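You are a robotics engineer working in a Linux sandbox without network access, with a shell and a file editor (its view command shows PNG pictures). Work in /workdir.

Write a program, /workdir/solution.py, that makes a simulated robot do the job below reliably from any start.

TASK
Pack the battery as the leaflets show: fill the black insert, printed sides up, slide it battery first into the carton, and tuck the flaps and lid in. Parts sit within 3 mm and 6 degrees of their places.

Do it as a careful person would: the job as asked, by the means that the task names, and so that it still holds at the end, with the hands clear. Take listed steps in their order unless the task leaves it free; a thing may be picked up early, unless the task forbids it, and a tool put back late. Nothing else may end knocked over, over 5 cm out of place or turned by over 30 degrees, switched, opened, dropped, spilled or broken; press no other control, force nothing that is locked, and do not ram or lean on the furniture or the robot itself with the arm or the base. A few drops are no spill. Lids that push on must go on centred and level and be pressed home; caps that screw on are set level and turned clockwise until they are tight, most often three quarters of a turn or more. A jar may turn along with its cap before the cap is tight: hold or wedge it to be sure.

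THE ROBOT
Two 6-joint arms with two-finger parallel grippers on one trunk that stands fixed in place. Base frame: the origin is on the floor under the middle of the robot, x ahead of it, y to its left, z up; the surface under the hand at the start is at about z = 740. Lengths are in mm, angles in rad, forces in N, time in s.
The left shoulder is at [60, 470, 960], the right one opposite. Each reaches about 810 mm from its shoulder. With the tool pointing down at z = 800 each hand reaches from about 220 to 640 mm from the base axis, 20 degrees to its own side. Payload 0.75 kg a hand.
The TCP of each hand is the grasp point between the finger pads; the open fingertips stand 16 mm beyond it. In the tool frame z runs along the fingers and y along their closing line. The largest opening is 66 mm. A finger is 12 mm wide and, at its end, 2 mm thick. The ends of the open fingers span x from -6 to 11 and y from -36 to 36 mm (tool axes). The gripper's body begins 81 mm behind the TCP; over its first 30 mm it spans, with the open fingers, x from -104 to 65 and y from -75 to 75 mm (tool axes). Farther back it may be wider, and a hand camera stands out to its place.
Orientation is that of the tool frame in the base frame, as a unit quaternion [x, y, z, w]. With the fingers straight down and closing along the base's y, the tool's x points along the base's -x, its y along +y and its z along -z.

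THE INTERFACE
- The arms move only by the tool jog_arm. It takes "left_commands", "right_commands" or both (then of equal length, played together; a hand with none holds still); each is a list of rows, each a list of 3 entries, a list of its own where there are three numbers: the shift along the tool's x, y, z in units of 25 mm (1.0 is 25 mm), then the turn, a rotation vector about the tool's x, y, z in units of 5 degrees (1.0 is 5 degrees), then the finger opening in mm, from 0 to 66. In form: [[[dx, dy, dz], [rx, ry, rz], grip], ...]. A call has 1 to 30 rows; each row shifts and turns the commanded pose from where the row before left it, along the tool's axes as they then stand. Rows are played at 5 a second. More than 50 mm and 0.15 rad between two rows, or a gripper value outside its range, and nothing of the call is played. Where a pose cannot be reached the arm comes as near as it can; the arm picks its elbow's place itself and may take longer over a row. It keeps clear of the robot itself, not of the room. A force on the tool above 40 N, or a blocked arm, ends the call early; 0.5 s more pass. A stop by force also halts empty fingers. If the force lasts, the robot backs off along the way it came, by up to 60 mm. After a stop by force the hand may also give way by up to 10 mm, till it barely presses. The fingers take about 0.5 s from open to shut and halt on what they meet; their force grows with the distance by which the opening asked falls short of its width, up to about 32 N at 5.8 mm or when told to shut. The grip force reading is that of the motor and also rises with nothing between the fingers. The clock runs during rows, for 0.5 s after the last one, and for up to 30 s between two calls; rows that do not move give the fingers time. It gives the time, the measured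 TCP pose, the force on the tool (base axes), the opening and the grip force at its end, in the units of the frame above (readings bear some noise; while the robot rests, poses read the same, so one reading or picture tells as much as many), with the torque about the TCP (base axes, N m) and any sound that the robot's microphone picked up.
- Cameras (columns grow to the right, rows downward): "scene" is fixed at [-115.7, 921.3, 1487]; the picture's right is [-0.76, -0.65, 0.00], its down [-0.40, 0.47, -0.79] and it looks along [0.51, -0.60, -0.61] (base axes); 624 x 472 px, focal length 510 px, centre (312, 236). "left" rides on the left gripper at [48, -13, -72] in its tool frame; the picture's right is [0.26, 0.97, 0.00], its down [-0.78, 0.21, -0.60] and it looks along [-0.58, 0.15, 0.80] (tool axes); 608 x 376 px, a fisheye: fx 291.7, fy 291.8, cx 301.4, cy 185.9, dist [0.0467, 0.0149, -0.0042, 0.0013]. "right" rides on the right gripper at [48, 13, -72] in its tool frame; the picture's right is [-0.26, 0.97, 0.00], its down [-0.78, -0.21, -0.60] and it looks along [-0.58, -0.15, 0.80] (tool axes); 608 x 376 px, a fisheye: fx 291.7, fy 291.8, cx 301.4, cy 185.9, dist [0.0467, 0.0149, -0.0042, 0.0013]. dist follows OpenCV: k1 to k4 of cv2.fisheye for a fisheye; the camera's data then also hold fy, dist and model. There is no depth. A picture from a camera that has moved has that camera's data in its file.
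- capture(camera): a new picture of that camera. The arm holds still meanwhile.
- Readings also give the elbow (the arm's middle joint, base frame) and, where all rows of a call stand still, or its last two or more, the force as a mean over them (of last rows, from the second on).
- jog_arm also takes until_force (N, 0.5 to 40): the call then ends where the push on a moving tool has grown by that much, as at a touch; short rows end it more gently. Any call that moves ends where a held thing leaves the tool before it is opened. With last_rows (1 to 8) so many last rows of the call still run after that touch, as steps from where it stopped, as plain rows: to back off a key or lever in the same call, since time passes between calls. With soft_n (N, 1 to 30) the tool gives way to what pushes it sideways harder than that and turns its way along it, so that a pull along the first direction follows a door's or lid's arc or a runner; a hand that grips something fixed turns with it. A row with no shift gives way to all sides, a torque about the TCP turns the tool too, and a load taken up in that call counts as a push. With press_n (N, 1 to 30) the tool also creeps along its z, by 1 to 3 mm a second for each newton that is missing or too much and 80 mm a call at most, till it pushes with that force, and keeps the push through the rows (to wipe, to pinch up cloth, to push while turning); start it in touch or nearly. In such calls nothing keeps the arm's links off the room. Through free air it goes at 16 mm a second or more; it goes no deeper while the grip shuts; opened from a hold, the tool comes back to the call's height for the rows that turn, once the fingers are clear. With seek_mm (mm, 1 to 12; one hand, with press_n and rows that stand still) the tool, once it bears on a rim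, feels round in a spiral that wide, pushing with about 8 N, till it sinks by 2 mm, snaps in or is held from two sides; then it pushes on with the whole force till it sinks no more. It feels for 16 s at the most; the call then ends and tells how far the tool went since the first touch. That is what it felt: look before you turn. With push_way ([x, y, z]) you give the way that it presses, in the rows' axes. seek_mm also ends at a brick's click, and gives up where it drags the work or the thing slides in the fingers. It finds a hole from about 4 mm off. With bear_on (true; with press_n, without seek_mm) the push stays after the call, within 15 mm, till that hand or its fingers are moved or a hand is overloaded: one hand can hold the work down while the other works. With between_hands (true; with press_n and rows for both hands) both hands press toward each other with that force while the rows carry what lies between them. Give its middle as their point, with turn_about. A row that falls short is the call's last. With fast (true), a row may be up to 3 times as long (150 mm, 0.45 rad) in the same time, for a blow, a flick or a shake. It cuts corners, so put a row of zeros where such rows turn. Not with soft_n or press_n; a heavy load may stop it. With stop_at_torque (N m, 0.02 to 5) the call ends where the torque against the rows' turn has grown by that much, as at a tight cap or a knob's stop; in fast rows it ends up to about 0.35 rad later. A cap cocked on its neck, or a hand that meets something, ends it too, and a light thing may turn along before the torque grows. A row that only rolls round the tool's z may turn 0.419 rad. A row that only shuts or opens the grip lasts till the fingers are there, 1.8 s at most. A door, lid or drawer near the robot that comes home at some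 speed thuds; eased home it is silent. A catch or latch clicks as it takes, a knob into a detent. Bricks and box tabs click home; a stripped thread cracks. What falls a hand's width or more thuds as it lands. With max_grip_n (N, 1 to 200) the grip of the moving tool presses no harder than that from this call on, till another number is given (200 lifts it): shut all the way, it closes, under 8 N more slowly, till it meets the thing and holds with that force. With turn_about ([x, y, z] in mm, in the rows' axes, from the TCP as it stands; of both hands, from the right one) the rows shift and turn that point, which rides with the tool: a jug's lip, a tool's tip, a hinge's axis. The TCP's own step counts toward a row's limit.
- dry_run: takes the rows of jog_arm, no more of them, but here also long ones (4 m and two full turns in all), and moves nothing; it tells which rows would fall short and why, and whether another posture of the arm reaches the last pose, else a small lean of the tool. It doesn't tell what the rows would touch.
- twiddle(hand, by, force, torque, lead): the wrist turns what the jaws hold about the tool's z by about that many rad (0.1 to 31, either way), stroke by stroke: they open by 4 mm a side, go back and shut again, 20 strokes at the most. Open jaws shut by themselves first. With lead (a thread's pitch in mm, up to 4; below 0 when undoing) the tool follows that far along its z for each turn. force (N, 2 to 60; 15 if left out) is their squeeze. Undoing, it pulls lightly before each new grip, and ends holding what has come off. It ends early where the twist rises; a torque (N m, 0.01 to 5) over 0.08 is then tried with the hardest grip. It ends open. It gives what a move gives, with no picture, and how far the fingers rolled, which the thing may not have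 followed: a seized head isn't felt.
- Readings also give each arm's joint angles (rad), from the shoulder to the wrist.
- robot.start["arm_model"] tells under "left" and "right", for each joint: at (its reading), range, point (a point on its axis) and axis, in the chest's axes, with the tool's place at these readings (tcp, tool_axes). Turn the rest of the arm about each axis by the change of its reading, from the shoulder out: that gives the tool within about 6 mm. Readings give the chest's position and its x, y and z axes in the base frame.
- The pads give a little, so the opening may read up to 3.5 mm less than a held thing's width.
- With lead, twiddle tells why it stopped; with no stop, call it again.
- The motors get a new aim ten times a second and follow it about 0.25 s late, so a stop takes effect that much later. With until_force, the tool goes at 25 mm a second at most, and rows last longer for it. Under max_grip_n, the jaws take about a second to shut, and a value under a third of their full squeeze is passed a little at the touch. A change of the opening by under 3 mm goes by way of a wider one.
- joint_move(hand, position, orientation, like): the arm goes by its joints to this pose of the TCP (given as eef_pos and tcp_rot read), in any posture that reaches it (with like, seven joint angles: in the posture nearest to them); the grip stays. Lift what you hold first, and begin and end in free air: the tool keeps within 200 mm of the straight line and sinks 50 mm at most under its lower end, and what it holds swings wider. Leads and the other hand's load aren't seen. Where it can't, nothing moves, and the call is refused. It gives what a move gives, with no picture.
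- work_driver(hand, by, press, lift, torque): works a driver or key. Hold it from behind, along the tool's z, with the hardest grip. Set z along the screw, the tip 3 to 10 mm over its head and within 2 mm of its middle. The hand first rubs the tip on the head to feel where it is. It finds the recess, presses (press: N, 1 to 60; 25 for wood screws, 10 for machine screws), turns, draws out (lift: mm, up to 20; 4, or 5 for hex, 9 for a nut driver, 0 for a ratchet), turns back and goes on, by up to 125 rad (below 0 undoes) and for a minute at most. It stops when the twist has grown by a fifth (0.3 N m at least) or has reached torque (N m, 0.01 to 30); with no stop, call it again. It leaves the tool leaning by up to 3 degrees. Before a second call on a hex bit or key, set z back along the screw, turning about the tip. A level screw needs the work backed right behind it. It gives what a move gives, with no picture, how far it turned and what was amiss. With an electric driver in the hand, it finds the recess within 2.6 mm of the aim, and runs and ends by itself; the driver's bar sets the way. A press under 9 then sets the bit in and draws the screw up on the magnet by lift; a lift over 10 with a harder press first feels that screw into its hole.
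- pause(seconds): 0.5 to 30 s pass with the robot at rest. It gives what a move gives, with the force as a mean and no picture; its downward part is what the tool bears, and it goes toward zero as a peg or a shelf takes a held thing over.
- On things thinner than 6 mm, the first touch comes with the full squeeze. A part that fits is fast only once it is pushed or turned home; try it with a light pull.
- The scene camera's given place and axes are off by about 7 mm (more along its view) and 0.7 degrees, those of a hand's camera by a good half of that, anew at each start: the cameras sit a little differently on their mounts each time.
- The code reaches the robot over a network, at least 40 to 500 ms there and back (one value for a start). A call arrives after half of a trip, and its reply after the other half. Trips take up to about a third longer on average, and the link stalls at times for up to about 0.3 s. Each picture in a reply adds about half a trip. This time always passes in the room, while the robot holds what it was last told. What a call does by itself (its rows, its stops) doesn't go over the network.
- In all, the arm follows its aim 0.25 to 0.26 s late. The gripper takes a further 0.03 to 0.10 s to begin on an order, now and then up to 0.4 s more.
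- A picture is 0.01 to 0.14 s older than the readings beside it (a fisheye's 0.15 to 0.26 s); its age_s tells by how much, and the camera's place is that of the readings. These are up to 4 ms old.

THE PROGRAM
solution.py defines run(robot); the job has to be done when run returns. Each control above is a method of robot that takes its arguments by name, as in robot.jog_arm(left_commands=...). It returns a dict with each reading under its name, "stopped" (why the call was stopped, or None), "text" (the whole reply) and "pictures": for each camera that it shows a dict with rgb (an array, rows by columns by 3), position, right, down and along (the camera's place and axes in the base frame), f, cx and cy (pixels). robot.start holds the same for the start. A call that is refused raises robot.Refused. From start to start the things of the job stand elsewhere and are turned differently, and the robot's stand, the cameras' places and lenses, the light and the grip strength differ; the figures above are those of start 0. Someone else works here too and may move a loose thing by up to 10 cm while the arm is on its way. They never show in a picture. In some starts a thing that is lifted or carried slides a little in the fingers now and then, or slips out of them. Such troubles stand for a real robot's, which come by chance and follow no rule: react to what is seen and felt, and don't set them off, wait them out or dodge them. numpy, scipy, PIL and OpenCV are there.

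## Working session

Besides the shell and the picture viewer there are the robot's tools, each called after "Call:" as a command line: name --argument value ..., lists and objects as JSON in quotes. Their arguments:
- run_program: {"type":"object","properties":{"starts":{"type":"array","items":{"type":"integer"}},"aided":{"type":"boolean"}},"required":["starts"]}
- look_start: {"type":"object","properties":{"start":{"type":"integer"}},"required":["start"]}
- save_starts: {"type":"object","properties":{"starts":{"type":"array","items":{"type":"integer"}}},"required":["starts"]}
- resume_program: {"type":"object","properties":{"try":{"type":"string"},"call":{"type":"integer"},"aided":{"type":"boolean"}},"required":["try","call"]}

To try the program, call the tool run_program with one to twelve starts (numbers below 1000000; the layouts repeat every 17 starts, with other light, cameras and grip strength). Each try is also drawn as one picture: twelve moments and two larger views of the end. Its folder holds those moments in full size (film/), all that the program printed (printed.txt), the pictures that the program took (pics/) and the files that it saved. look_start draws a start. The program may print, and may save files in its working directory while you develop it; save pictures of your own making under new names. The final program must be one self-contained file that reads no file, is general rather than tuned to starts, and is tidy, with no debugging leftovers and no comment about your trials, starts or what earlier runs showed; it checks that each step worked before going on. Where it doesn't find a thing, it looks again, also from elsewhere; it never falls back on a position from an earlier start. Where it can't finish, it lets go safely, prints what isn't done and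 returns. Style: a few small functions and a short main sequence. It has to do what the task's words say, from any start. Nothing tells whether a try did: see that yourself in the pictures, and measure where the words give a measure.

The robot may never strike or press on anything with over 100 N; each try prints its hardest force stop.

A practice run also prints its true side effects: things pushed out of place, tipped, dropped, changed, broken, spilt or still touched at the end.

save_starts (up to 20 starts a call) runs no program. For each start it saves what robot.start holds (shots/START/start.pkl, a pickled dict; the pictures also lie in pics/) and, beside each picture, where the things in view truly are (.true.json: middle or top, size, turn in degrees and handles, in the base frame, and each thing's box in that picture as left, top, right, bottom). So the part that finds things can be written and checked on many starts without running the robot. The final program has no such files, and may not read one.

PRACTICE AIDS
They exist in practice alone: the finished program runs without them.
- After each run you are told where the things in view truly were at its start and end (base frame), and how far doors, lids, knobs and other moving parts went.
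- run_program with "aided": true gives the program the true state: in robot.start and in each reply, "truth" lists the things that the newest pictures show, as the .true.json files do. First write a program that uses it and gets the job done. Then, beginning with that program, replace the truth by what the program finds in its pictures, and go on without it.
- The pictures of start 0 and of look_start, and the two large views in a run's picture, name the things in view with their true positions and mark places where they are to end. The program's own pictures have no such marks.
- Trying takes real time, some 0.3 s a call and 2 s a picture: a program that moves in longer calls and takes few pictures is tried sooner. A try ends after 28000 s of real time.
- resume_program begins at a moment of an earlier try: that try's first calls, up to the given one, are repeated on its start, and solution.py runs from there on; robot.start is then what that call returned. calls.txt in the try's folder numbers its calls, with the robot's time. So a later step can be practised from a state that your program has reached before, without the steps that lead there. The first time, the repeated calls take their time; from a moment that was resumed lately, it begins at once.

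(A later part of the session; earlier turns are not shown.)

Call:
run_program --starts '[78,79,80,81,82,83,84,85,86,87]'

```text
start 78: the program ran to its end; ended at 445 s after 247 calls; force stops 0; side effects: none; picture: runs/097_start78/film.png
truly, at the start (base frame, mm): pocket insert middle [338.0, 189.0, 747.0], turned -79.0 degrees; replacement battery middle [542.0, 271.0, 762.0], turned -105.0 degrees; warranty booklet middle [493.0, 87.0, 761.0], turned -105.0 degrees; adhesive strip pack middle [487.0, 182.0, 761.0], turned -105.0 degrees; adhesive strip pack middle [545.0, 166.0, 761.0], turned -105.0 degrees; open battery carton middle [420.0, 490.0, 780.0], turned 180.0 degrees; dust flap middle [476.0, 382.0, 781.0], turned to 105.0 degrees (shut 0.0, open 150.0); dust flap middle [364.0, 382.0, 781.0], turned to 105.0 degrees (shut 0.0, open 150.0); carton lid middle [420.0, 381.0, 769.0], turned to 100.0 degrees (shut 0.0, open 175.0); tuck tongue middle [420.0, 366.0, 768.0], turned to 80.0 degrees (shut -20.0, open 90.0); parts rest middle [519.0, 184.0, 750.0], turned -105.0 degrees; leaflet middle [736.0, 521.0, 873.0], turned -91.0 degrees
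truly, at the end (base frame, mm): open battery carton middle [420.0, 490.0, 780.0], turned 180.0 degrees; tuck tongue middle [420.0, 393.0, 788.0], turned to -7.5 degrees (shut -20.0, open 90.0); carton lid middle [420.0, 388.0, 780.0], turned to 11.7 degrees (shut 0.0, open 175.0); yellow cell nest middle [575.0, -458.0, 746.0], turned -90.0 degrees; blue cell nest middle [575.0, -373.0, 746.0], turned -90.0 degrees; white cell nest middle [575.0, -288.0, 746.0], turned -90.0 degrees; parts rest middle [519.0, 184.0, 750.0], turned -105.0 degrees
truly, parts that move: dust flap turns from 0 (shut) to 150 (open) degrees: 105 at the start, -0 to 105 on the way, 5.8 at the end; dust flap turns from 0 (shut) to 150 (open) degrees: 105 at the start, -0 to 105 on the way, 5.8 at the end; carton lid turns from 0 (shut) to 175 (open) degrees: 100 at the start, -0 to 100.2 on the way, 11.7 at the end; tuck tongue turns from -20 (shut) to 90 (open) degrees: 80 at the start, -25 to 80 on the way, -7.5 at the end; dust flap turns from 0 (shut) to 150 (open) degrees: 105 at the start, 105 to 105 on the way, 105 at the end; dust flap turns from 0 (shut) to 150 (open) degrees: 105 at the start, 105 to 105 on the way, 105 at the end; dust flap turns from 0 (shut) to 150 (open) degrees: 105 at the start, 105 to 105 on the way, 105 at the end; dust flap turns from 0 (shut) to 150 (open) degrees: 105 at the start, 105 to 105 on the way, 105 at the end
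Trying again: the arm was stopped: stopped in row 20 (left hand): the held thing left the tool; the commanded pose is now the measured one
The battery is packed.

start 79: the program ran to its end; ended at 688 s after 316 calls; force stops 0; side effects: none; picture: runs/097_start79/film.png
truly, at the start (base frame, mm): pocket insert middle [389.0, -64.0, 747.0], turned 91.0 degrees; replacement battery middle [568.0, 184.0, 762.0], turned -96.0 degrees; warranty booklet middle [548.0, -5.0, 761.0], turned -96.0 degrees; adhesive strip pack middle [528.0, 88.0, 761.0], turned -96.0 degrees; adhesive strip pack middle [587.0, 81.0, 761.0], turned -96.0 degrees; open battery carton middle [470.0, 390.0, 780.0], turned 180.0 degrees; tuck tongue middle [470.0, 266.0, 768.0], turned to 80.0 degrees (shut -20.0, open 90.0); carton lid middle [470.0, 281.0, 769.0], turned to 100.0 degrees (shut 0.0, open 175.0); dust flap middle [526.0, 282.0, 781.0], turned to 105.0 degrees (shut 0.0, open 150.0); parts rest middle [559.0, 94.0, 750.0], turned -96.0 degrees
truly, at the end (base frame, mm): open battery carton middle [469.0, 390.0, 780.0], turned 180.0 degrees; tuck tongue middle [469.0, 294.0, 788.0], turned to -7.3 degrees (shut -20.0, open 90.0); carton lid middle [469.0, 288.0, 780.0], turned to 11.4 degrees (shut 0.0, open 175.0); white cell nest middle [625.0, -388.0, 746.0], turned -90.0 degrees; blue cell nest middle [625.0, -473.0, 746.0], turned -90.0 degrees; yellow cell nest middle [625.0, -558.0, 746.0], turned -90.0 degrees
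truly, parts that move: tuck tongue turns from -20 (shut) to 90 (open) degrees: 80 at the start, -25 to 80.1 on the way, -7.3 at the end; carton lid turns from 0 (shut) to 175 (open) degrees: 100 at the start, -0 to 106.3 on the way, 11.4 at the end; dust flap turns from 0 (shut) to 150 (open) degrees: 105 at the start, 105 to 105 on the way, 105 at the end; dust flap turns from 0 (shut) to 150 (open) degrees: 105 at the start, -0 to 105 on the way, 37.4 at the end; dust flap turns from 0 (shut) to 150 (open) degrees: 105 at the start, 105 to 105 on the way, 105 at the end; dust flap turns from 0 (shut) to 150 (open) degrees: 105 at the start, 105 to 105 on the way, 105 at the end; dust flap turns from 0 (shut) to 150 (open) degrees: 105 at the start, -0 to 105 on the way, 5.7 at the end; dust flap turns from 0 (shut) to 150 (open) degrees: 105 at the start, 105 to 105 on the way, 105 at the end
Trying again: the booklet does not lie in its pocket
Trying again: the booklet had to be nudged
The battery is packed.

start 80: the program ran to its end; ended at 530 s after 251 calls; force stops 0; side effects: none; picture: runs/097_start80/film.png
truly, at the start (base frame, mm): pocket insert middle [301.0, 131.0, 747.0], turned -65.0 degrees; replacement battery middle [521.0, 231.0, 762.0], turned -92.0 degrees; warranty booklet middle [515.0, 41.0, 761.0], turned -92.0 degrees; adhesive strip pack middle [488.0, 132.0, 761.0], turned -92.0 degrees; adhesive strip pack middle [548.0, 130.0, 761.0], turned -92.0 degrees; open battery carton middle [370.0, 440.0, 780.0], turned 180.0 degrees; dust flap middle [426.0, 332.0, 781.0], turned to 105.0 degrees (shut 0.0, open 150.0); carton lid middle [370.0, 331.0, 769.0], turned to 100.0 degrees (shut 0.0, open 175.0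); dust flap middle [314.0, 332.0, 781.0], turned to 105.0 degrees (shut 0.0, open 150.0); tuck tongue middle [370.0, 316.0, 768.0], turned to 80.0 degrees (shut -20.0, open 90.0); parts rest middle [518.0, 141.0, 750.0], turned -92.0 degrees; leaflet middle [689.0, 35.0, 873.0], turned -90.0 degrees; leaflet middle [712.0, 483.0, 873.0], turned -94.0 degrees; white cell nest middle [525.0, -338.0, 746.0], turned -90.0 degrees
truly, at the end (base frame, mm): open battery carton middle [371.0, 440.0, 780.0], turned 180.0 degrees; tuck tongue middle [371.0, 343.0, 788.0], turned to -7.4 degrees (shut -20.0, open 90.0); carton lid middle [371.0, 338.0, 780.0], turned to 11.6 degrees (shut 0.0, open 175.0); blue cell nest middle [525.0, -423.0, 746.0], turned -90.0 degrees; yellow cell nest middle [525.0, -508.0, 746.0], turned -90.0 degrees; white cell nest middle [525.0, -338.0, 746.0], turned -90.0 degrees; short sample battery middle [675.0, -425.0, 762.0], turned 0.0 degrees; leaflet middle [712.0, 483.0, 873.0], turned -94.0 degrees; long sample battery middle [675.0, -503.0, 762.0], turned 0.0 degrees; slim sample battery middle [675.0, -347.0, 762.0], turned 0.0 degrees; cell rest middle [675.0, -425.0, 750.0], turned -90.0 degrees; parts rest middle [518.0, 141.0, 750.0], turned -92.0 degrees
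truly, parts that move: dust flap turns from 0 (shut) to 150 (open) degrees: 105 at the start, 5.7 to 105 on the way, 5.7 at the end; carton lid turns from 0 (shut) to 175 (open) degrees: 100 at the start, -0 to 100.2 on the way, 11.6 at the end; dust flap turns from 0 (shut) to 150 (open) degrees: 105 at the start, 105 to 105 on the way, 105 at the end; tuck tongue turns from -20 (shut) to 90 (open) degrees: 80 at the start, -25 to 80.1 on the way, -7.4 at the end; dust flap turns from 0 (shut) to 150 (open) degrees: 105 at the start, -0 to 105 on the way, 5.7 at the end; dust flap turns from 0 (shut) to 150 (open) degrees: 105 at the start, 105 to 105 on the way, 105 at the end; dust flap turns from 0 (shut) to 150 (open) degrees: 105 at the start, 105 to 105 on the way, 105 at the end; dust flap turns from 0 (shut) to 150 (open) degrees: 105 at the start, 105 to 105 on the way, 105 at the end
The battery is packed.

start 81: the program ran to its end; ended at 1092 s after 565 calls; force stops 0; side effects: none; picture: runs/097_start81/film.png
truly, at the start (base frame, mm): pocket insert middle [227.0, 86.0, 747.0], turned -74.0 degrees; replacement battery middle [412.0, 129.0, 762.0], turned -99.0 degrees; warranty booklet middle [383.0, -59.0, 761.0], turned -99.0 degrees; adhesive strip pack middle [367.0, 34.0, 761.0], turned -99.0 degrees; adhesive strip pack middle [427.0, 25.0, 761.0], turned -99.0 degrees; open battery carton middle [320.0, 440.0, 780.0], turned 180.0 degrees; dust flap middle [376.0, 332.0, 781.0], turned to 105.0 degrees (shut 0.0, open 150.0); tuck tongue middle [320.0, 316.0, 768.0], turned to 80.0 degrees (shut -20.0, open 90.0); carton lid middle [320.0, 331.0, 769.0], turned to 100.0 degrees (shut 0.0, open 175.0); dust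 flap middle [264.0, 332.0, 781.0], turned to 105.0 degrees (shut 0.0, open 150.0); parts rest middle [399.0, 40.0, 750.0], turned -99.0 degrees; leaflet middle [649.0, 14.0, 873.0], turned -92.0 degrees; white cell nest middle [475.0, -338.0, 746.0], turned -90.0 degrees; leaflet middle [653.0, 476.0, 873.0], turned -88.0 degrees
truly, at the end (base frame, mm): open battery carton middle [320.0, 440.0, 780.0], turned 180.0 degrees; tuck tongue middle [320.0, 344.0, 788.0], turned to -7.4 degrees (shut -20.0, open 90.0); carton lid middle [320.0, 338.0, 780.0], turned to 11.6 degrees (shut 0.0, open 175.0); blue cell nest middle [475.0, -423.0, 746.0], turned -90.0 degrees; yellow cell nest middle [475.0, -508.0, 746.0], turned -90.0 degrees; white cell nest middle [475.0, -338.0, 746.0], turned -90.0 degrees; leaflet middle [653.0, 476.0, 873.0], turned -88.0 degrees; short sample battery middle [625.0, -425.0, 762.0], turned 0.0 degrees; long sample battery middle [625.0, -503.0, 762.0], turned 0.0 degrees; slim sample battery middle [625.0, -347.0, 762.0], turned 0.0 degrees; cell rest middle [625.0, -425.0, 750.0], turned -90.0 degrees
truly, parts that move: dust flap turns from 0 (shut) to 150 (open) degrees: 105 at the start, 105 to 105 on the way, 105 at the end; tuck tongue turns from -20 (shut) to 90 (open) degrees: 80 at the start, -25 to 80.1 on the way, -7.4 at the end; carton lid turns from 0 (shut) to 175 (open) degrees: 100 at the start, -0 to 100.2 on the way, 11.6 at the end; dust flap turns from 0 (shut) to 150 (open) degrees: 105 at the start, -0 to 105 on the way, 5.7 at the end; dust flap turns from 0 (shut) to 150 (open) degrees: 105 at the start, 105 to 105 on the way, 105 at the end; dust flap turns from 0 (shut) to 150 (open) degrees: 105 at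 the start, 105 to 105 on the way, 105 at the end; dust flap turns from 0 (shut) to 150 (open) degrees: 105 at the start, 105 to 105 on the way, 105 at the end; dust flap turns from 0 (shut) to 150 (open) degrees: 105 at the start, -0 to 105 on the way, 5.7 at the end
Trying again: the arm was stopped: stopped in row 14 (left hand): the held thing left the tool; the commanded pose is now the measured one
Trying again: the arm was stopped: stopped in row 5 (left hand): the held thing left the tool; the commanded pose is now the measured one
Trying again: the insert is not held
Trying again: the strip pack had to be nudged
The battery is packed.

start 82: the program ran to its end; ended at 563 s after 284 calls; force stops 0; side effects: none; picture: runs/097_start82/film.png
truly, at the start (base frame, mm): pocket insert middle [332.0, 37.0, 747.0], turned 90.0 degrees; replacement battery middle [459.0, 208.0, 762.0], turned -88.0 degrees; warranty booklet middle [467.0, 19.0, 761.0], turned -88.0 degrees; adhesive strip pack middle [433.0, 107.0, 761.0], turned -88.0 degrees; adhesive strip pack middle [493.0, 110.0, 761.0], turned -88.0 degrees; open battery carton middle [320.0, 440.0, 780.0], turned 180.0 degrees; tuck tongue middle [320.0, 316.0, 768.0], turned to 80.0 degrees (shut -20.0, open 90.0); dust flap middle [264.0, 332.0, 781.0], turned to 105.0 degrees (shut 0.0, open 150.0); dust flap middle [376.0, 332.0, 781.0], turned to 105.0 degrees (shut 0.0, open 150.0); carton lid middle [320.0, 331.0, 769.0], turned to 100.0 degrees (shut 0.0, open 175.0); parts rest middle [463.0, 118.0, 750.0], turned -88.0 degrees; leaflet middle [676.0, 15.0, 873.0], turned -85.0 degrees
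truly, at the end (base frame, mm): open battery carton middle [320.0, 440.0, 780.0], turned 180.0 degrees; tuck tongue middle [320.0, 344.0, 788.0], turned to -7.2 degrees (shut -20.0, open 90.0); carton lid middle [320.0, 338.0, 780.0], turned to 11.2 degrees (shut 0.0, open 175.0); blue cell nest middle [475.0, -423.0, 746.0], turned -90.0 degrees; yellow cell nest middle [475.0, -508.0, 746.0], turned -90.0 degrees; white cell nest middle [475.0, -338.0, 746.0], turned -90.0 degrees; short sample battery middle [625.0, -425.0, 762.0], turned 0.0 degrees; leaflet middle [666.0, 482.0, 873.0], turned -97.0 degrees; long sample battery middle [625.0, -503.0, 762.0], turned 0.0 degrees; slim sample battery middle [625.0, -347.0, 762.0], turned 0.0 degrees; cell rest middle [625.0, -425.0, 750.0], turned -90.0 degrees; parts rest middle [463.0, 118.0, 750.0], turned -88.0 degrees
truly, parts that move: tuck tongue turns from -20 (shut) to 90 (open) degrees: 80 at the start, -25 to 80.1 on the way, -7.2 at the end; dust flap turns from 0 (shut) to 150 (open) degrees: 105 at the start, -0 to 105 on the way, 42.5 at the end; dust flap turns from 0 (shut) to 150 (open) degrees: 105 at the start, -0 to 105 on the way, 5.6 at the end; carton lid turns from 0 (shut) to 175 (open) degrees: 100 at the start, -0 to 100.8 on the way, 11.2 at the end; dust flap turns from 0 (shut) to 150 (open) degrees: 105 at the start, 105 to 105 on the way, 105 at the end; dust flap turns from 0 (shut) to 150 (open) degrees: 105 at the start, 105 to 105 on the way, 105 at the end; dust flap turns from 0 (shut) to 150 (open) degrees: 105 at the start, 105 to 105 on the way, 105 at the end; dust flap turns from 0 (shut) to 150 (open) degrees: 105 at the start, 1.7 to 105 on the way, 5.6 at the end
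The battery is packed.

start 83: the program ran to its end; ended at 562 s after 276 calls; force stops 0; side effects: none; picture: runs/097_start83/film.png
truly, at the start (base frame, mm): pocket insert middle [353.0, 66.0, 747.0], turned 75.0 degrees; replacement battery middle [530.0, 178.0, 762.0], turned -85.0 degrees; warranty booklet middle [547.0, -11.0, 761.0], turned -85.0 degrees; adhesive strip pack middle [509.0, 76.0, 761.0], turned -85.0 degrees; adhesive strip pack middle [569.0, 81.0, 761.0], turned -85.0 degrees; open battery carton middle [420.0, 490.0, 780.0], turned 180.0 degrees; dust flap middle [364.0, 382.0, 781.0], turned to 105.0 degrees (shut 0.0, open 150.0); tuck tongue middle [420.0, 366.0, 768.0], turned to 80.0 degrees (shut -20.0, open 90.0); carton lid middle [420.0, 381.0, 769.0], turned to 100.0 degrees (shut 0.0, open 175.0); parts rest middle [538.0, 88.0, 750.0], turned -85.0 degrees; dust flap middle [476.0, 382.0, 781.0], turned to 105.0 degrees (shut 0.0, open 150.0); white cell nest middle [575.0, -288.0, 746.0], turned -90.0 degrees; blue cell nest middle [575.0, -373.0, 746.0], turned -90.0 degrees
truly, at the end (base frame, mm): open battery carton middle [419.0, 490.0, 780.0], turned 180.0 degrees; tuck tongue middle [419.0, 394.0, 788.0], turned to -7.4 degrees (shut -20.0, open 90.0); carton lid middle [419.0, 388.0, 780.0], turned to 11.5 degrees (shut 0.0, open 175.0); yellow cell nest middle [575.0, -458.0, 746.0], turned -90.0 degrees; blue cell nest middle [575.0, -373.0, 746.0], turned -90.0 degrees; white cell nest middle [575.0, -288.0, 746.0], turned -90.0 degrees; leaflet middle [689.0, 530.0, 873.0], turned -87.0 degrees
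truly, parts that move: dust flap turns from 0 (shut) to 150 (open) degrees: 105 at the start, 105 to 105 on the way, 105 at the end; tuck tongue turns from -20 (shut) to 90 (open) degrees: 80 at the start, -25 to 80.1 on the way, -7.4 at the end; carton lid turns from 0 (shut) to 175 (open) degrees: 100 at the start, -0 to 101.6 on the way, 11.5 at the end; dust flap turns from 0 (shut) to 150 (open) degrees: 105 at the start, 105 to 105 on the way, 105 at the end; dust flap turns from 0 (shut) to 150 (open) degrees: 105 at the start, 5.7 to 105 on the way, 5.7 at the end; dust flap turns from 0 (shut) to 150 (open) degrees: 105 at the start, 105 to 105 on the way, 105 at the end; dust flap turns from 0 (shut) to 150 (open) degrees: 105 at the start, 105 to 105 on the way, 105 at the end; dust flap turns from 0 (shut) to 150 (open) degrees: 105 at the start, 105 to 105 on the way, 105 at the end
The battery is packed.

start 84: the program ran to its end; ended at 481 s after 230 calls; force stops 0; side effects: none; picture: runs/097_start84/film.png
truly, at the start (base frame, mm): pocket insert middle [281.0, 132.0, 747.0], turned -71.0 degrees; replacement battery middle [488.0, 283.0, 762.0], turned -85.0 degrees; warranty booklet middle [506.0, 94.0, 761.0], turned -85.0 degrees; adhesive strip pack middle [468.0, 181.0, 761.0], turned -85.0 degrees; adhesive strip pack middle [528.0, 187.0, 761.0], turned -85.0 degrees; open battery carton middle [370.0, 540.0, 780.0], turned 180.0 degrees; tuck tongue middle [370.0, 416.0, 768.0], turned to 80.0 degrees (shut -20.0, open 90.0); dust flap middle [426.0, 432.0, 781.0], turned to 105.0 degrees (shut 0.0, open 150.0); carton lid middle [370.0, 431.0, 769.0], turned to 100.0 degrees (shut 0.0, open 175.0);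 parts rest middle [497.0, 194.0, 750.0], turned -85.0 degrees; white cell nest middle [525.0, -238.0, 746.0], turned -90.0 degrees; leaflet middle [645.0, 576.0, 873.0], turned -87.0 degrees; leaflet middle [699.0, 118.0, 873.0], turned -85.0 degrees
truly, at the end (base frame, mm): open battery carton middle [369.0, 540.0, 780.0], turned -180.0 degrees; tuck tongue middle [369.0, 444.0, 788.0], turned to -7.6 degrees (shut -20.0, open 90.0); carton lid middle [369.0, 438.0, 780.0], turned to 11.8 degrees (shut 0.0, open 175.0); yellow cell nest middle [525.0, -408.0, 746.0], turned -90.0 degrees; blue cell nest middle [525.0, -323.0, 746.0], turned -90.0 degrees; white cell nest middle [525.0, -238.0, 746.0], turned -90.0 degrees; leaflet middle [645.0, 576.0, 873.0], turned -87.0 degrees; parts rest middle [497.0, 194.0, 750.0], turned -85.0 degrees; long sample battery middle [675.0, -403.0, 762.0], turned 0.0 degrees; short sample battery middle [675.0, -325.0, 762.0], turned 0.0 degrees; cell rest middle [675.0, -325.0, 750.0], turned -90.0 degrees
truly, parts that move: tuck tongue turns from -20 (shut) to 90 (open) degrees: 80 at the start, -25 to 80.1 on the way, -7.6 at the end; dust flap turns from 0 (shut) to 150 (open) degrees: 105 at the start, 105 to 105 on the way, 105 at the end; carton lid turns from 0 (shut) to 175 (open) degrees: 100 at the start, -0 to 100.2 on the way, 11.8 at the end; dust flap turns from 0 (shut) to 150 (open) degrees: 105 at the start, -0 to 105 on the way, 5.8 at the end; dust flap turns from 0 (shut) to 150 (open) degrees: 105 at the start, 105 to 105 on the way, 105 at the end; dust flap turns from 0 (shut) to 150 (open) degrees: 105 at the start, 105 to 105 on the way, 105 at the end; dust flap turns from 0 (shut) to 150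 (open) degrees: 105 at the start, -0 to 105 on the way, 5.8 at the end
The battery is packed.

start 85: the program ran to its end; ended at 500 s after 272 calls; force stops 0; side effects: none; picture: runs/097_start85/film.png
truly, at the start (base frame, mm): pocket insert middle [276.0, 124.0, 747.0], turned 93.0 degrees; replacement battery middle [418.0, 294.0, 762.0], turned -81.0 degrees; warranty booklet middle [446.0, 106.0, 761.0], turned -81.0 degrees; adhesive strip pack middle [403.0, 191.0, 761.0], turned -81.0 degrees; adhesive strip pack middle [462.0, 200.0, 761.0], turned -81.0 degrees; open battery carton middle [370.0, 490.0, 780.0], turned 180.0 degrees; dust flap middle [425.0, 382.0, 781.0], turned to 105.0 degrees (shut 0.0, open 150.0); tuck tongue middle [369.0, 366.0, 768.0], turned to 80.0 degrees (shut -20.0, open 90.0); carton lid middle [369.0, 381.0, 769.0], turned to 100.0 degrees (shut 0.0, open 175.0); parts rest middle [431.0, 205.0, 750.0], turned -81.0 degrees; leaflet middle [670.0, 57.0, 873.0], turned -90.0 degrees
truly, at the end (base frame, mm): open battery carton middle [369.0, 490.0, 780.0], turned 180.0 degrees; tuck tongue middle [369.0, 394.0, 788.0], turned to -7.4 degrees (shut -20.0, open 90.0); carton lid middle [369.0, 388.0, 780.0], turned to 11.6 degrees (shut 0.0, open 175.0); yellow cell nest middle [525.0, -458.0, 746.0], turned -90.0 degrees; blue cell nest middle [525.0, -373.0, 746.0], turned -90.0 degrees; white cell nest middle [525.0, -288.0, 746.0], turned -90.0 degrees; parts rest middle [431.0, 205.0, 750.0], turned -81.0 degrees; long sample battery middle [675.0, -453.0, 762.0], turned 0.0 degrees; short sample battery middle [675.0, -375.0, 762.0], turned 0.0 degrees; cell rest middle [675.0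, -375.0, 750.0], turned -90.0 degrees; slim sample battery middle [675.0, -297.0, 762.0], turned 0.0 degrees; leaflet middle [723.0, 527.0, 873.0], turned -95.0 degrees
truly, parts that move: dust flap turns from 0 (shut) to 150 (open) degrees: 105 at the start, 5.7 to 105 on the way, 5.7 at the end; tuck tongue turns from -20 (shut) to 90 (open) degrees: 80 at the start, -25 to 80.1 on the way, -7.4 at the end; carton lid turns from 0 (shut) to 175 (open) degrees: 100 at the start, -0 to 100.2 on the way, 11.6 at the end; dust flap turns from 0 (shut) to 150 (open) degrees: 105 at the start, 105 to 105 on the way, 105 at the end; dust flap turns from 0 (shut) to 150 (open) degrees: 105 at the start, 1.7 to 105 on the way, 5.7 at the end; dust flap turns from 0 (shut) to 150 (open) degrees: 105 at the start, -0 to 105 on the way, 5.7 at the end; dust flap turns from 0 (shut) to 150 (open) degrees: 105 at the start, 105 to 105 on the way, 105 at the end; dust flap turns from 0 (shut) to 150 (open) degrees: 105 at the start, 105 to 105 on the way, 105 at the end
The battery is packed.

start 86: the program ran to its end; ended at 641 s after 291 calls; force stops 0; side effects: none; picture: runs/097_start86/film.png
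truly, at the start (base frame, mm): pocket insert middle [335.0, 31.0, 747.0], turned -99.0 degrees; replacement battery middle [479.0, 58.0, 762.0], turned -88.0 degrees; warranty booklet middle [487.0, -132.0, 761.0], turned -88.0 degrees; adhesive strip pack middle [453.0, -43.0, 761.0], turned -88.0 degrees; adhesive strip pack middle [513.0, -41.0, 761.0], turned -88.0 degrees; open battery carton middle [370.0, 340.0, 780.0], turned 180.0 degrees; tuck tongue middle [370.0, 216.0, 768.0], turned to 80.0 degrees (shut -20.0, open 90.0); carton lid middle [370.0, 231.0, 769.0], turned to 100.0 degrees (shut 0.0, open 175.0); dust flap middle [426.0, 232.0, 781.0], turned to 105.0 degrees (shut 0.0, open 150.0); white cell nest middle [525.0, -438.0, 746.0], turned -90.0 degrees; leaflet middle [675.0, -81.0, 873.0], turned -88.0 degrees; parts rest middle [483.0, -32.0, 750.0], turned -88.0 degrees; blue cell nest middle [525.0, -523.0, 746.0], turned -90.0 degrees; slim sample battery middle [675.0, -447.0, 762.0], turned 0.0 degrees; short sample battery middle [675.0, -525.0, 762.0], turned 0.0 degrees; yellow cell nest middle [525.0, -608.0, 746.0], turned -90.0 degrees
truly, at the end (base frame, mm): pocket insert middle [382.0, 395.0, 792.0], turned -86.0 degrees; open battery carton middle [382.0, 409.0, 795.0], turned -177.0 degrees; tuck tongue middle [389.0, 286.0, 781.0], turned to 80.1 degrees (shut -20.0, open 90.0); dust flap middle [336.0, 298.0, 790.0], turned to 82.4 degrees (shut 0.0, open 150.0); carton lid middle [388.0, 301.0, 780.0], turned to 87.9 degrees (shut 0.0, open 175.0); dust flap middle [439.0, 305.0, 790.0], turned to 74.5 degrees (shut 0.0, open 150.0); white cell nest middle [525.0, -438.0, 746.0], turned -90.0 degrees; blue cell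 nest middle [525.0, -523.0, 746.0], turned -90.0 degrees; parts rest middle [483.0, -32.0, 750.0], turned -88.0 degrees; yellow cell nest middle [525.0, -608.0, 746.0], turned -90.0 degrees; leaflet middle [736.0, 385.0, 873.0], turned -91.0 degrees; slim sample battery middle [675.0, -447.0, 762.0], turned 0.0 degrees; short sample battery middle [675.0, -525.0, 762.0], turned 0.0 degrees; cell rest middle [675.0, -525.0, 750.0], turned -90.0 degrees; leaflet middle [675.0, -81.0, 873.0], turned -88.0 degrees; long sample battery middle [675.0, -603.0, 762.0], turned 0.0 degrees
truly, parts that move: tuck tongue turns from -20 (shut) to 90 (open) degrees: 80 at the start, 80 to 80.1 on the way, 80.1 at the end; carton lid turns from 0 (shut) to 175 (open) degrees: 100 at the start, 87.9 to 100.3 on the way, 87.9 at the end; dust flap turns from 0 (shut) to 150 (open) degrees: 105 at the start, 79.7 to 105 on the way, 79.7 at the end; dust flap turns from 0 (shut) to 150 (open) degrees: 105 at the start, 105 to 105 on the way, 105 at the end; dust flap turns from 0 (shut) to 150 (open) degrees: 105 at the start, 105 to 105 on the way, 105 at the end; dust flap turns from 0 (shut) to 150 (open) degrees: 105 at the start, 105 to 105 on the way, 105 at the end; dust flap turns from 0 (shut) to 150 (open) degrees: 105 at the start, 105 to 105 on the way, 105 at the end; dust flap turns from 0 (shut) to 150 (open) degrees: 105 at the start, 105 to 105 on the way, 105 at the end
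Trying again: the arm was stopped: stopped in row 12 (left hand): the held thing left the tool; the commanded pose is now the measured one
Trying again: the carton is not where it was
Trying again: a side flap still stands open
Trying again: a side flap still stands open
Not done: fold flaps (the carton is not where it was)

start 87: the program ran to its end; ended at 619 s after 326 calls; force stops 0; side effects: none; picture: runs/097_start87/film.png
truly, at the start (base frame, mm): pocket insert middle [345.0, -54.0, 747.0], turned 83.0 degrees; replacement battery middle [489.0, 77.0, 762.0], turned -93.0 degrees; warranty booklet middle [480.0, -113.0, 761.0], turned -93.0 degrees; adhesive strip pack middle [454.0, -22.0, 761.0], turned -93.0 degrees; adhesive strip pack middle [514.0, -25.0, 761.0], turned -93.0 degrees; open battery carton middle [370.0, 440.0, 780.0], turned 180.0 degrees; parts rest middle [485.0, -13.0, 750.0], turned -93.0 degrees; tuck tongue middle [370.0, 316.0, 768.0], turned to 80.0 degrees (shut -20.0, open 90.0); dust flap middle [314.0, 332.0, 781.0], turned to 105.0 degrees (shut 0.0, open 150.0); carton lid middle [370.0, 331.0, 769.0], turned to 100.0 degrees (shut 0.0, open 175.0); dust flap middle [426.0, 332.0, 781.0], turned to 105.0 degrees (shut 0.0, open 150.0); white cell nest middle [525.0, -338.0, 746.0], turned -90.0 degrees; leaflet middle [721.0, 26.0, 873.0], turned -90.0 degrees; blue cell nest middle [525.0, -423.0, 746.0], turned -90.0 degrees
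truly, at the end (base frame, mm): open battery carton middle [369.0, 440.0, 780.0], turned -180.0 degrees; tuck tongue middle [369.0, 344.0, 788.0], turned to -7.0 degrees (shut -20.0, open 90.0); carton lid middle [369.0, 338.0, 780.0], turned to 11.0 degrees (shut 0.0, open 175.0); blue cell nest middle [525.0, -423.0, 746.0], turned -90.0 degrees; leaflet middle [603.0, 482.0, 873.0], turned -97.0 degrees; yellow cell nest middle [525.0, -508.0, 746.0], turned -90.0 degrees; white cell nest middle [525.0, -338.0, 746.0], turned -90.0 degrees; short sample battery middle [675.0, -425.0, 762.0], turned 0.0 degrees; long sample battery middle [675.0, -503.0, 762.0], turned 0.0 degrees; slim sample battery middle [675.0, -347.0, 762.0], turned 0.0 degrees; cell rest middle [675.0, -425.0, 750.0], turned -90.0 degrees
truly, parts that move: tuck tongue turns from -20 (shut) to 90 (open) degrees: 80 at the start, -25 to 80.1 on the way, -7 at the end; dust flap turns from 0 (shut) to 150 (open) degrees: 105 at the start, -0 to 105 on the way, 5.5 at the end; carton lid turns from 0 (shut) to 175 (open) degrees: 100 at the start, -0 to 100.2 on the way, 11 at the end; dust flap turns from 0 (shut) to 150 (open) degrees: 105 at the start, 105 to 105 on the way, 105 at the end; dust flap turns from 0 (shut) to 150 (open) degrees: 105 at the start, 5.5 to 105 on the way, 5.5 at the end; dust flap turns from 0 (shut) to 150 (open) degrees: 105 at the start, 105 to 105 on the way, 105 at the end; dust flap turns from 0 (shut) to 150 (open) degrees: 105 at the start, 105 to 105 on the way, 105 at the end; dust flap turns from 0 (shut) to 150 (open) degrees: 105 at the start, 105 to 105 on the way, 105 at the end
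Trying again: the strip pack does not lie in its pocket
Trying again: the strip pack does not lie in its pocket
The battery is packed.
```

```bash
cd /workdir && cat runs/097_start86/printed.txt | head -30; ls runs/097_start86 runs/097_start86/pics | head -30; wc -l runs/097_start86/calls.txt
```

```text
Trying again: the arm was stopped: stopped in row 12 (left hand): the held thing left the tool; the commanded pose is now the measured one
Trying again: the carton is not where it was
Trying again: a side flap still stands open
Trying again: a side flap still stands open
Not done: fold flaps (the carton is not where it was)
runs/097_start86:
calls.txt
film
film.png
pics
printed.txt
solution.py

runs/097_start86/pics:
000_left.json
000_left.png
000_right.json
000_right.png
000_scene.json
000_scene.png
003_left.json
003_left.png
006_left.json
006_left.png
008_left.json
008_left.png
011_left.json
011_left.png
012_left.json
012_left.png
015_left.json
015_left.png
016_left.json
016_left.png
019_left.json
291 runs/097_start86/calls.txt
```

View /workdir/runs/097_start86/film.png

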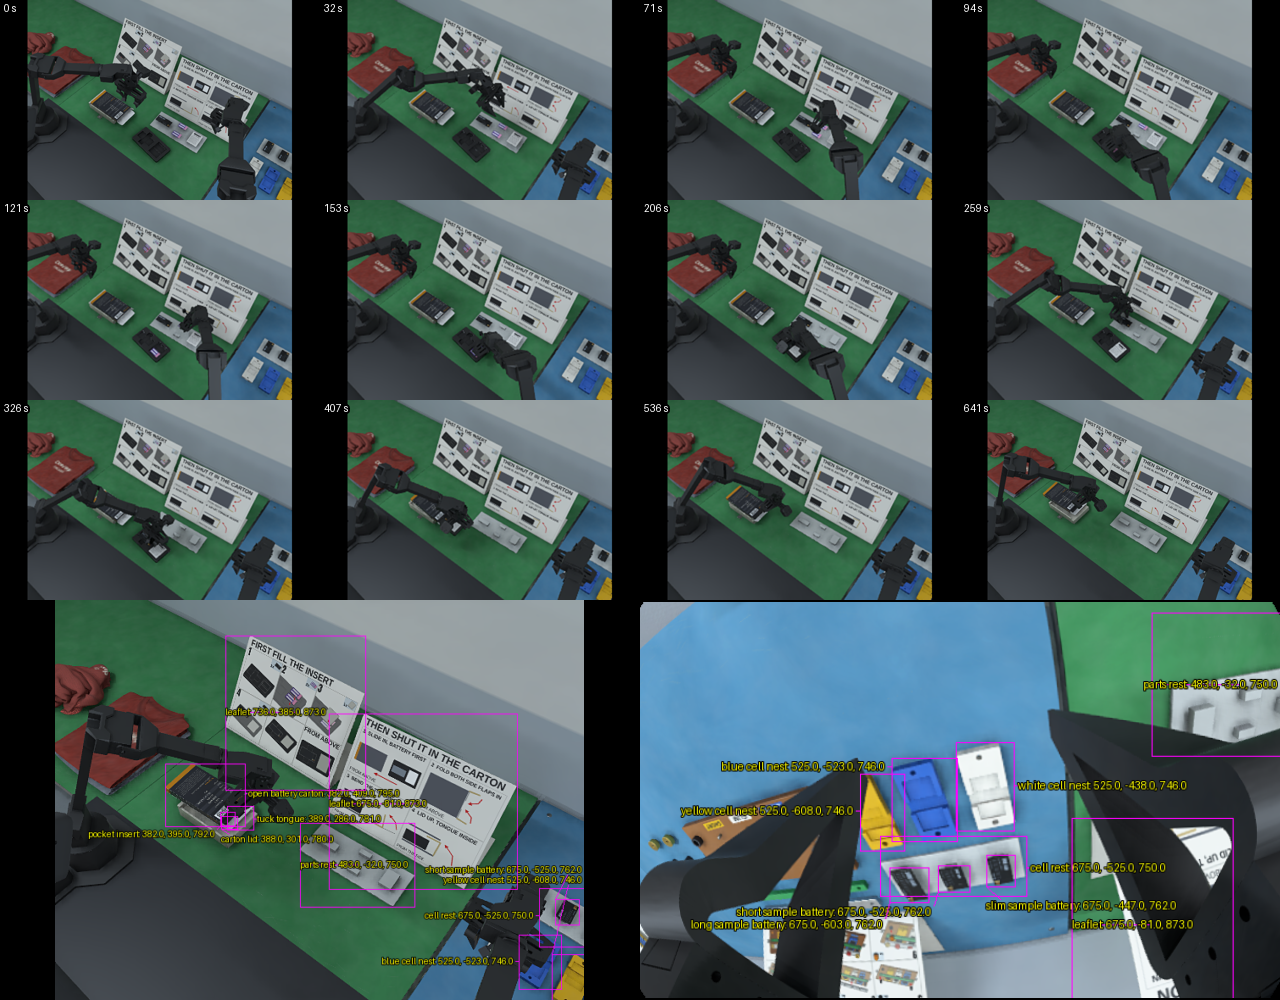

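```bash
cd /workdir && sed -n 165,260p runs/097_start86/calls.txt | cut -c1-220; ls runs/097_start86/pics | grep png | tail -50 | tr '\n' ' '
```

```text
165 318.4 s jog_arm
166 318.7 s capture
167 321.5 s jog_arm
168 321.8 s capture
169 323.6 s jog_arm
170 325.9 s jog_arm
171 326.9 s jog_arm
172 327.9 s jog_arm
173 329.8 s jog_arm
174 331.6 s jog_arm
175 333.5 s jog_arm
176 336.1 s jog_arm
177 337.9 s jog_arm
178 338.2 s capture
179 343.7 s jog_arm
180 348.9 s jog_arm
181 349.2 s capture
182 353.5 s jog_arm
183 353.9 s capture
184 356.3 s jog_arm
185 356.6 s capture
186 358.4 s jog_arm
187 360.0 s jog_arm
188 362.4 s jog_arm
189 366.5 s jog_arm
190 369.6 s jog_arm
191 371.0 s jog_arm
192 372.8 s jog_arm
193 374.1 s joint_move
194 375.7 s jog_arm
195 376.0 s capture
196 385.0 s jog_arm
197 385.3 s capture
198 393.2 s jog_arm
199 398.9 s jog_arm
200 404.6 s jog_arm
201 404.9 s capture
202 407.3 s jog_arm
203 407.6 s capture
204 410.4 s jog_arm
205 410.8 s capture
206 412.6 s jog_arm
207 415.0 s jog_arm
208 416.6 s jog_arm
209 418.2 s jog_arm
210 419.2 s jog_arm
211 420.3 s jog_arm
212 421.3 s jog_arm
213 422.3 s jog_arm
214 423.3 s jog_arm
215 425.3 s jog_arm
216 427.3 s jog_arm
217 429.3 s jog_arm
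218 431.5 s jog_arm
219 437.4 s jog_arm
220 437.7 s capture
221 442.4 s jog_arm
222 446.9 s jog_arm
223 448.5 s jog_arm
224 450.1 s jog_arm
225 452.6 s jog_arm
226 454.2 s jog_arm
227 461.0 s jog_arm
228 465.3 s jog_arm
229 468.7 s jog_arm
230 472.5 s jog_arm
231 474.8 s jog_arm
232 477.8 s jog_arm
233 478.1 s capture
234 482.3 s jog_arm
235 486.3 s jog_arm
236 489.7 s jog_arm
237 492.9 s jog_arm
238 493.2 s capture
239 496.9 s jog_arm
240 498.1 s joint_move
241 499.9 s jog_arm
242 500.2 s capture
243 508.3 s jog_arm
244 513.7 s jog_arm
245 514.0 s capture
246 521.9 s jog_arm
247 527.5 s jog_arm
248 527.8 s capture
249 532.0 s jog_arm
250 536.2 s jog_arm
251 539.9 s jog_arm
252 543.1 s jog_arm
253 543.4 s capture
254 547.4 s jog_arm
255 551.2 s jog_arm
256 554.6 s jog_arm
257 557.5 s jog_arm
258 557.8 s capture
259 559.9 s jog_arm
260 560.9 s joint_move
039_right.png 051_right.png 054_right.png 056_right.png 065_right.png 068_right.png 070_right.png 079_right.png 081_right.png 084_right.png 102_right.png 108_right.png 110_right.png 118_right.png 121_right.png 123_right.png 142_right.png 148_left.png 151_left.png 166_left.png 168_left.png 170_left.png 191_left.png 195_left.png 197_left.png 199_left.png 201_left.png 212_left.png 216_left.png 218_left.png 220_left.png 231_left.png 234_left.png 238_left.png 241_left.png 243_left.png 259_left.png 274_left.png 279_left.png 283_left.png 287_left.png 290_left.png 296_left.png 301_left.png 307_left.png 312_left.png 318_left.png 323_left.png 328_left.png 334_left.png 
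```

```bash
cd /workdir && cat src/g_job.py
```

```text
# ---------------------------------------------------------------- filling the insert

def survey(cell):
    """Find the carton, the insert, the parts rest and the parts on it."""
    cell.search(cell.carton)
    cell.calibrate(cell.left, cell.carton)
    cell.search(cell.insert)
    cell.search(cell.rest, lambda place: heading(place) < 0)
    cell.parts = [Thing(shape, cell.rest.pose @ stand, seat) for shape, stand, seat in CONTENTS]
    for part in cell.parts:
        find_part(cell, part)


def find_part(cell, part):
    """Find a part and whether it lies in its pocket; a strip pack at its twin's empty pocket takes that one."""
    twins = [other for other in cell.parts if other is not part and other.shape is part.shape]
    view = cell.search(part, lambda place: all(twin.lost or norm((place - cell.place(twin))[:2, 3]) > 7 for twin in twins))
    for twin in twins:
        if not twin.seated and norm((cell.insert.pose @ twin.seat - part.pose)[:2, 3]) < 17:
            part.seat, twin.seat = twin.seat, part.seat
    part.seated = cell.on_insert(part.pose) and lies_in_pocket(cell, view, part)


def lies_in_pocket(cell, view, part):
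    cell.sight(view, cell.insert, 5)
    fit, twist, _ = view.align(inv(view.pose) @ cell.insert.pose @ part.seat, part.shape.on_black, IN_POCKET, 5, 36)
    risen = (apply(motion(twist), part.shape.corners) - part.shape.corners)[:, 2].max()
    return fit > .7 and abs(twist[5]) < 5 and np.less([abs(twist[:2]).max(), risen], SEATED[part.shape]).all()


def check_seats(cell, view, parts):
    """Make sure that these parts lie in their pockets."""
    strays = [part for part in parts if not lies_in_pocket(cell, view, part)]
    for part in strays:
        cell.lose(part)
    if strays:
        raise Trouble("the %s does not lie in its pocket" % strays[0].shape.name)


def find_strays(cell):
    """Find what has fallen or been moved; a booklet that may cover a stray strip pack goes back on the rest."""
    *strips, booklet, battery = cell.parts
    if cell.insert.lost:
        cell.search(cell.insert)
        for part in cell.parts:
            if cell.on_insert(cell.place(part), 20) and depth(cell.carton, cell.insert.pose) < 0:
                cell.lose(part)
    for part in (battery, booklet):
        if part.lost:
            find_part(cell, part)
    if booklet.seated:
        return
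    if cell.on_insert(booklet.pose, 20) and not all(strip.seated for strip in strips):
        stand = cell.rest.pose @ CONTENTS[2][1]
        cell.put_down(take(cell, booklet, stand), stand)
    for strip in strips:
        if strip.lost:
            find_part(cell, strip)


def merit(cell, parts, things, shift):
    """How well parts could be put into their pockets, and the insert into the carton, if some things were shifted."""
    places = [thing.pose for thing in things]
    for thing in things:
        thing.pose = shift @ thing.pose
    merits = [cell.choose(part, GRIPS[part.shape], cell.insert.pose @ part.seat)[0] for part in parts]
    merits.append(cell.choose(cell.insert, FULL_GRIPS, entry(cell.carton, 0), entry(cell.carton, 90))[0])
    for thing, place in zip(things, places):
        thing.pose = place
    return np.maximum(merits, -60).sum()


def set_out_insert(cell, parts):
    """Bring the insert to where it is out of the way of these parts and their pockets are within easy reach, unless it lies well."""
    def worth(place):
        return merit(cell, parts, [insert, *riders], place @ inv(was))

    def handling(place):
        return cell.choose(insert, GRIPS[INSERT], place)[0]

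    insert, was, riders = cell.insert, cell.insert.pose, [part for part in parts if cell.on_insert(part.pose)]
    places = [cell.rest.pose @ pose(along, -aside) for aside in (190, 150, 120) for along in range(-150, 101, 50)]
    places = [pose(*place[:2, 3], TABLE, yaw=heading(place)) for place in places if apart(Thing(INSERT, place), cell.carton, 80)
              and all(part in riders or apart(Thing(INSERT, place), part, 5) for part in parts)]
    best = max(places, default=insert.home, key=lambda place: worth(place) + handling(place))
    lies_well = (worth(was) > worth(best) - (20 if insert.grips_tried else 8)
                 and abs(heading(was) + 90) < 30 and insert.doubt is LEVEL and apart(insert, cell.carton, 45))
    if not lies_well and handling(best) > -np.inf:
        arm = cell.pick(insert, GRIPS[INSERT], best)
        cell.put_down(arm, best)
        for part in riders:
            part.pose = best @ inv(was) @ part.pose
        cell.sight(cell.look(arm), insert)


def nudge(cell, part):
    """Move a part into its pocket, if that is near, or down from what it leans on, or to where the fingers get round it."""
    def room(shift):
        farthest = pose(*shift + 8 * shift / norm(shift)) @ part.pose
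        return min(0, 2 + cell.clearance(apply(farthest, grid(3, 1 / 6).reshape(-1, 3) * part.shape.size), part).min())

    seat, downhill = cell.insert.pose @ part.seat, part.pose[:2, 2]
    if norm((seat - part.pose)[:2, 3]) < 30 and norm(between(seat, part.pose)[3:]) < 30:
        shifts = [(seat - part.pose)[:2, 3]]
    elif norm(downhill) > .2:
        shifts = sorted([far * downhill / norm(downhill) for far in (20, 10, 4)], key=room, reverse=True)
    else:
        shifts = [far * side for far in (28, -28, 12, -12, 50, -50) for side in part.pose[:2, :2].T]
        shifts.sort(key=lambda shift: 20 * room(shift) + merit(cell, [part], [part], pose(*shift)), reverse=True)
    by_edge = [shift for shift in shifts if cell.choose(part, cell.pushes(part, shift))[0] > -np.inf]
    shift = (by_edge + shifts)[0]
    way = shift / norm(shift)
    if by_edge:
        cell.stroke(part, [pose(), pose(*shift + 12 * way)], cell.pushes(part, shift))
    elif part.shape is BOOKLET and cell.on_insert(part.pose):
        cell.stroke(part, CIRCLES)
    else:
        cell.stroke(part, 2 * [pose(*far * way, rise - far * way @ downhill) for far, rise in ((-4, 5), (-4, -3), (14, -3), (14, 5))])
    part.pose = pose(*shift) @ level(part.pose)
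    cell.lose(part)
    raise Trouble("the %s had to be nudged" % part.shape.name)


def take(cell, part, goal):
    """Pick a part up to bring it to a goal, unless it leans steeply or is hemmed in; gives the arm."""
    if part.grips_tried:
        cell.inspect(part)
    if part.pose[2, 2] < .92 or cell.choose(part, GRIPS[part.shape], goal)[0] == -np.inf:
        nudge(cell, part)
    return cell.pick(part, GRIPS[part.shape], goal)


def fill(cell, part):
    """Put a part into its pocket."""
    def over_pocket(height=0):
        return up(cell.release_pose(arm, insert.pose @ part.seat), height)

    insert = cell.insert
    arm = take(cell, part, insert.pose @ part.seat)
    cell.travel(arm, over_pocket(25) @ pose(-18), 780)
    cell.sight(cell.check_hold(arm), insert)
    arm.move(over_pocket(8))
    cell.track(cell.check_hold(arm), insert)
    if part.shape is BATTERY:
        arm.settle(over_pocket(8))
    arm.move(over_pocket(), step=5)
    arm.settle(over_pocket())
    cell.release(arm, insert.pose @ part.seat)
    part.seated = True
    check_seats(cell, cell.look(arm), [twin for twin in cell.parts if twin.shape is part.shape and twin.seated])


def rub_in(cell, strips, booklet):
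    """Rub the booklet round, so that strip packs that have jumped under it slip back and let it lie flat."""
    check_seats(cell, cell.stroke(booklet, CIRCLES), [booklet])
    for strip in strips:
        strip.lost, strip.seated = False, True


# ---------------------------------------------------------------- loading the carton

def mouth(carton):
    """The frame of the carton's mouth: on its lower edge, with y into the carton."""
    return carton.pose @ pose(0, 99, 0, yaw=180)


def entry(carton, deep, lift=2.6):
    """The insert's pose when its battery end is so deep in the carton."""
    return mouth(carton) @ pose(0, deep - 93.5, lift, yaw=-90)


def depth(carton, place):
    """How deep the battery end of an insert is in the carton's mouth; below zero it is outside."""
    aside, deep, height = apply(inv(mouth(carton)) @ place, [-93.5, 0, 0])
    return deep if abs(aside) < 20 and height > -6 else -99


def fingertip(x, y, z, pitch=20):
    """The pose of the shut hand, its camera toward the carton, with the leading corner of its tip at a point."""
    return pose(x, y, z, pitch=pitch, yaw=-90) @ pose(4.8)


def sight_carton(cell, hand):
    """Look at the carton's mouth from a hand pose in the mouth's frame."""
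    cell.travel(cell.left, mouth(cell.carton) @ hand, 805)
    view = cell.look(cell.left)
    cell.sight(view, cell.carton, 12)
    return view


def slide_in(cell, arm, goal):
    """Slide the held insert to a depth; where it catches, draw back and try higher and lower."""
    for higher in (0, 1.5, -1.3, 2.7):
        if higher:
            arm.move(entry(cell.carton, reached - 6, 2.4 + higher) @ inv(arm.hold), step=4, free=False)
        arm.move(entry(cell.carton, goal, 2.4 + higher) @ inv(arm.hold), step=4, free=False)
        reached = depth(cell.carton, arm.pose @ arm.hold)
        if reached > goal - 7:
            return reached
    if reached < 15:
        arm.move(entry(cell.carton, -25) @ inv(arm.hold), step=4, free=False)
    raise Trouble("the insert catches in the carton's mouth")


def bring_to_mouth(cell):
    """Carry the full insert by its middle rib and line it up before the carton; gives the arm."""
    for hand in (pose(0, 20, 100, pitch=25, yaw=-90), pose(20, 0, 50, pitch=10, yaw=-90)):
        sight_carton(cell, hand)
    arm = cell.pick(cell.insert, FULL_GRIPS, entry(cell.carton, 90))
    cell.travel(arm, entry(cell.carton, -45, 6) @ inv(arm.hold), 785)
    for goal, lift in ((-12, 4), (-3, 2.6), (-3, 2.6)):
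        cell.track(cell.check_hold(arm), cell.carton)
        arm.move(entry(cell.carton, goal, lift) @ inv(arm.hold), step=4)
    arm.settle(entry(cell.carton, -3) @ inv(arm.hold), .8)
    return arm


def slide(cell, arm, *goals):
    """Slide the held insert to these depths and let go of it."""
    for goal in goals:
        reached = slide_in(cell, arm, goal)
    arm.move(arm.pose, free=False)
    cell.release(arm, entry(cell.carton, reached, 1))


def take_tail(cell):
    """Grip the half inserted insert by its tail, which may have sunk, and level it; gives the arm."""
    if cell.insert.doubt is LEVEL:
        cell.belief.forget(cell.insert, TIPPED)
        cell.insert.doubt = TIPPED
    arm = cell.grasp(cell.insert, TAIL_GRIPS, entry(cell.carton, 160))
    arm.move(entry(cell.carton, depth(cell.carton, cell.insert.pose)) @ inv(arm.hold), step=3, free=False)
    cell.track(cell.check_hold(arm, False), cell.carton)
    return arm


def fill_insert(cell):
    """Put in the parts that are not yet in their pockets; of the strip packs, one that lies in the other's way goes first."""
    *strips, booklet, battery = cell.parts
    strips.sort(key=lambda strip: (not cell.on_insert(strip.pose), -round(strip.pose[2, 3] / 8)))
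    loose = [part for part in (*strips, booklet, battery) if not part.seated]
    if loose:
        set_out_insert(cell, loose)
    if booklet.seated and strips[0].lost:
        rub_in(cell, strips, booklet)
    for part in loose:
        if not part.seated:
            fill(cell, part)


def load_carton(cell):
    """Do what is still to do till the full insert is so far in that it can't tip the carton."""
    if depth(cell.carton, cell.insert.pose) > 115:
        return
    find_strays(cell)
    if depth(cell.carton, cell.insert.pose) < 0:
        fill_insert(cell)
        slide(cell, bring_to_mouth(cell), 11, 45, 97)
    slide(cell, take_tail(cell), 160)


def push_home(cell):
    """Push the insert in with the shut fingertips. Each stroke starts low and rises, to lift the insert where it catches."""
    def pusher(y, rise=0):
        return mouth(cell.carton) @ fingertip(0, y, np.interp(y, [-110, -50], [-1, 6]) + rise, np.interp(y, [-110, -15], [15, 35]))

    arm = cell.left
    arm.grip = 0
    cell.travel(arm, pusher(depth(cell.carton, cell.insert.pose) - 210), 810)
    for _ in range(10):
        reached = (inv(mouth(cell.carton)) @ arm.pose @ pose(-4.8))[1, 3]
        if reached > 1.5:
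            return arm.move(pusher(-15, 3), pusher(-25, 35))
        arm.move(pusher(reached - 5, 4), pusher(reached - 5), pusher(min(reached + 38, 10), 4), step=6, free=False)
    raise Trouble("the insert does not go all the way in")


# ---------------------------------------------------------------- shutting the carton

def sight_mouth(cell):
    cell.left.grip = 0
    return sight_carton(cell, fingertip(0, -25, 80, 22))


def open_flaps(cell):
    """The sides whose flaps still stand out over the mat."""
    view = sight_mouth(cell)
    beside = np.array([[(side * (54 + out / 4), -out, z) for out in (8, 10, 12) for z in (9, 11, 13)] for side in (1, -1)])
    green = np.median(tones(view.colours(mouth(cell.carton), beside))[..., 1], axis=1)
    return [side for side, tone in zip((1, -1), green) if tone < .9]


def fold_flaps(cell):
    """Sweep each side flap round into the mouth."""
    arm = cell.left
    arm.grip = 0
    for side in (1, -1):
        sight_carton(cell, fingertip(side * 72, 0, 46, 22))
        at = mouth(cell.carton)
        arm.move(at @ fingertip(side * 72, -8, 8), step=6)
        arm.move(*[at @ fingertip(side * x, y, 8) for x, y in ((58, -9), (50, -8), (44, -5), (43, 0), (43, 3))], step=5, free=False)
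        arm.move(at @ fingertip(side * 36, -20, 10), at @ fingertip(side * 30, -20, 35), step=8)
    if open_flaps(cell):
        raise Trouble("a side flap still stands open")


def white_band(cell):
    """From where to where along the carton the white lid and its tongue show from above."""
    view = sight_mouth(cell)
    ys = np.arange(-24, 16, .25)
    points = np.array([[(x, y, 19) for x in range(8, 44, 3)] for y in ys])
    white = np.median(view.colours(mouth(cell.carton), points).min(2), axis=1)
    band = ys[white > .6 * white.max()]
    return band.min(), band.max()


def tuck_lid(cell):
    """Bend the tongue over with one leaning finger, then raise the lid from below and press it shut."""
    arm, finger = cell.left, pose(roll=38) @ pose(0, 29, 0)
    arm.grip = 58
    sight_carton(cell, pose(0, -40, 35) @ finger)
    at = mouth(cell.carton)
    arm.move(at @ pose(0, -41, -12) @ finger, step=8)
    for stroke in (((-26, -11), (-25, 0), (-23, 7), (-19, 13), (-14, 15), (-10, 13), (-7.5, 9)),
                   ((-28, 15), (-28, -7)),
                   ((-14, -6), (-13, 0), (-11, 4), (-9, 6.5), (-7, 8), (-5, 8.5), (7, 8.5))):
        arm.move(*[at @ pose(0, y, z) @ finger for y, z in stroke], step=4, free=False)
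    arm.move(at @ pose(0, -18, 10) @ finger, at @ pose(0, -22, 35) @ finger, step=8)
    outer, inner = white_band(cell)
    if outer < -8 or inner > 2.5:
        raise Trouble("the lid is not tucked in")
```

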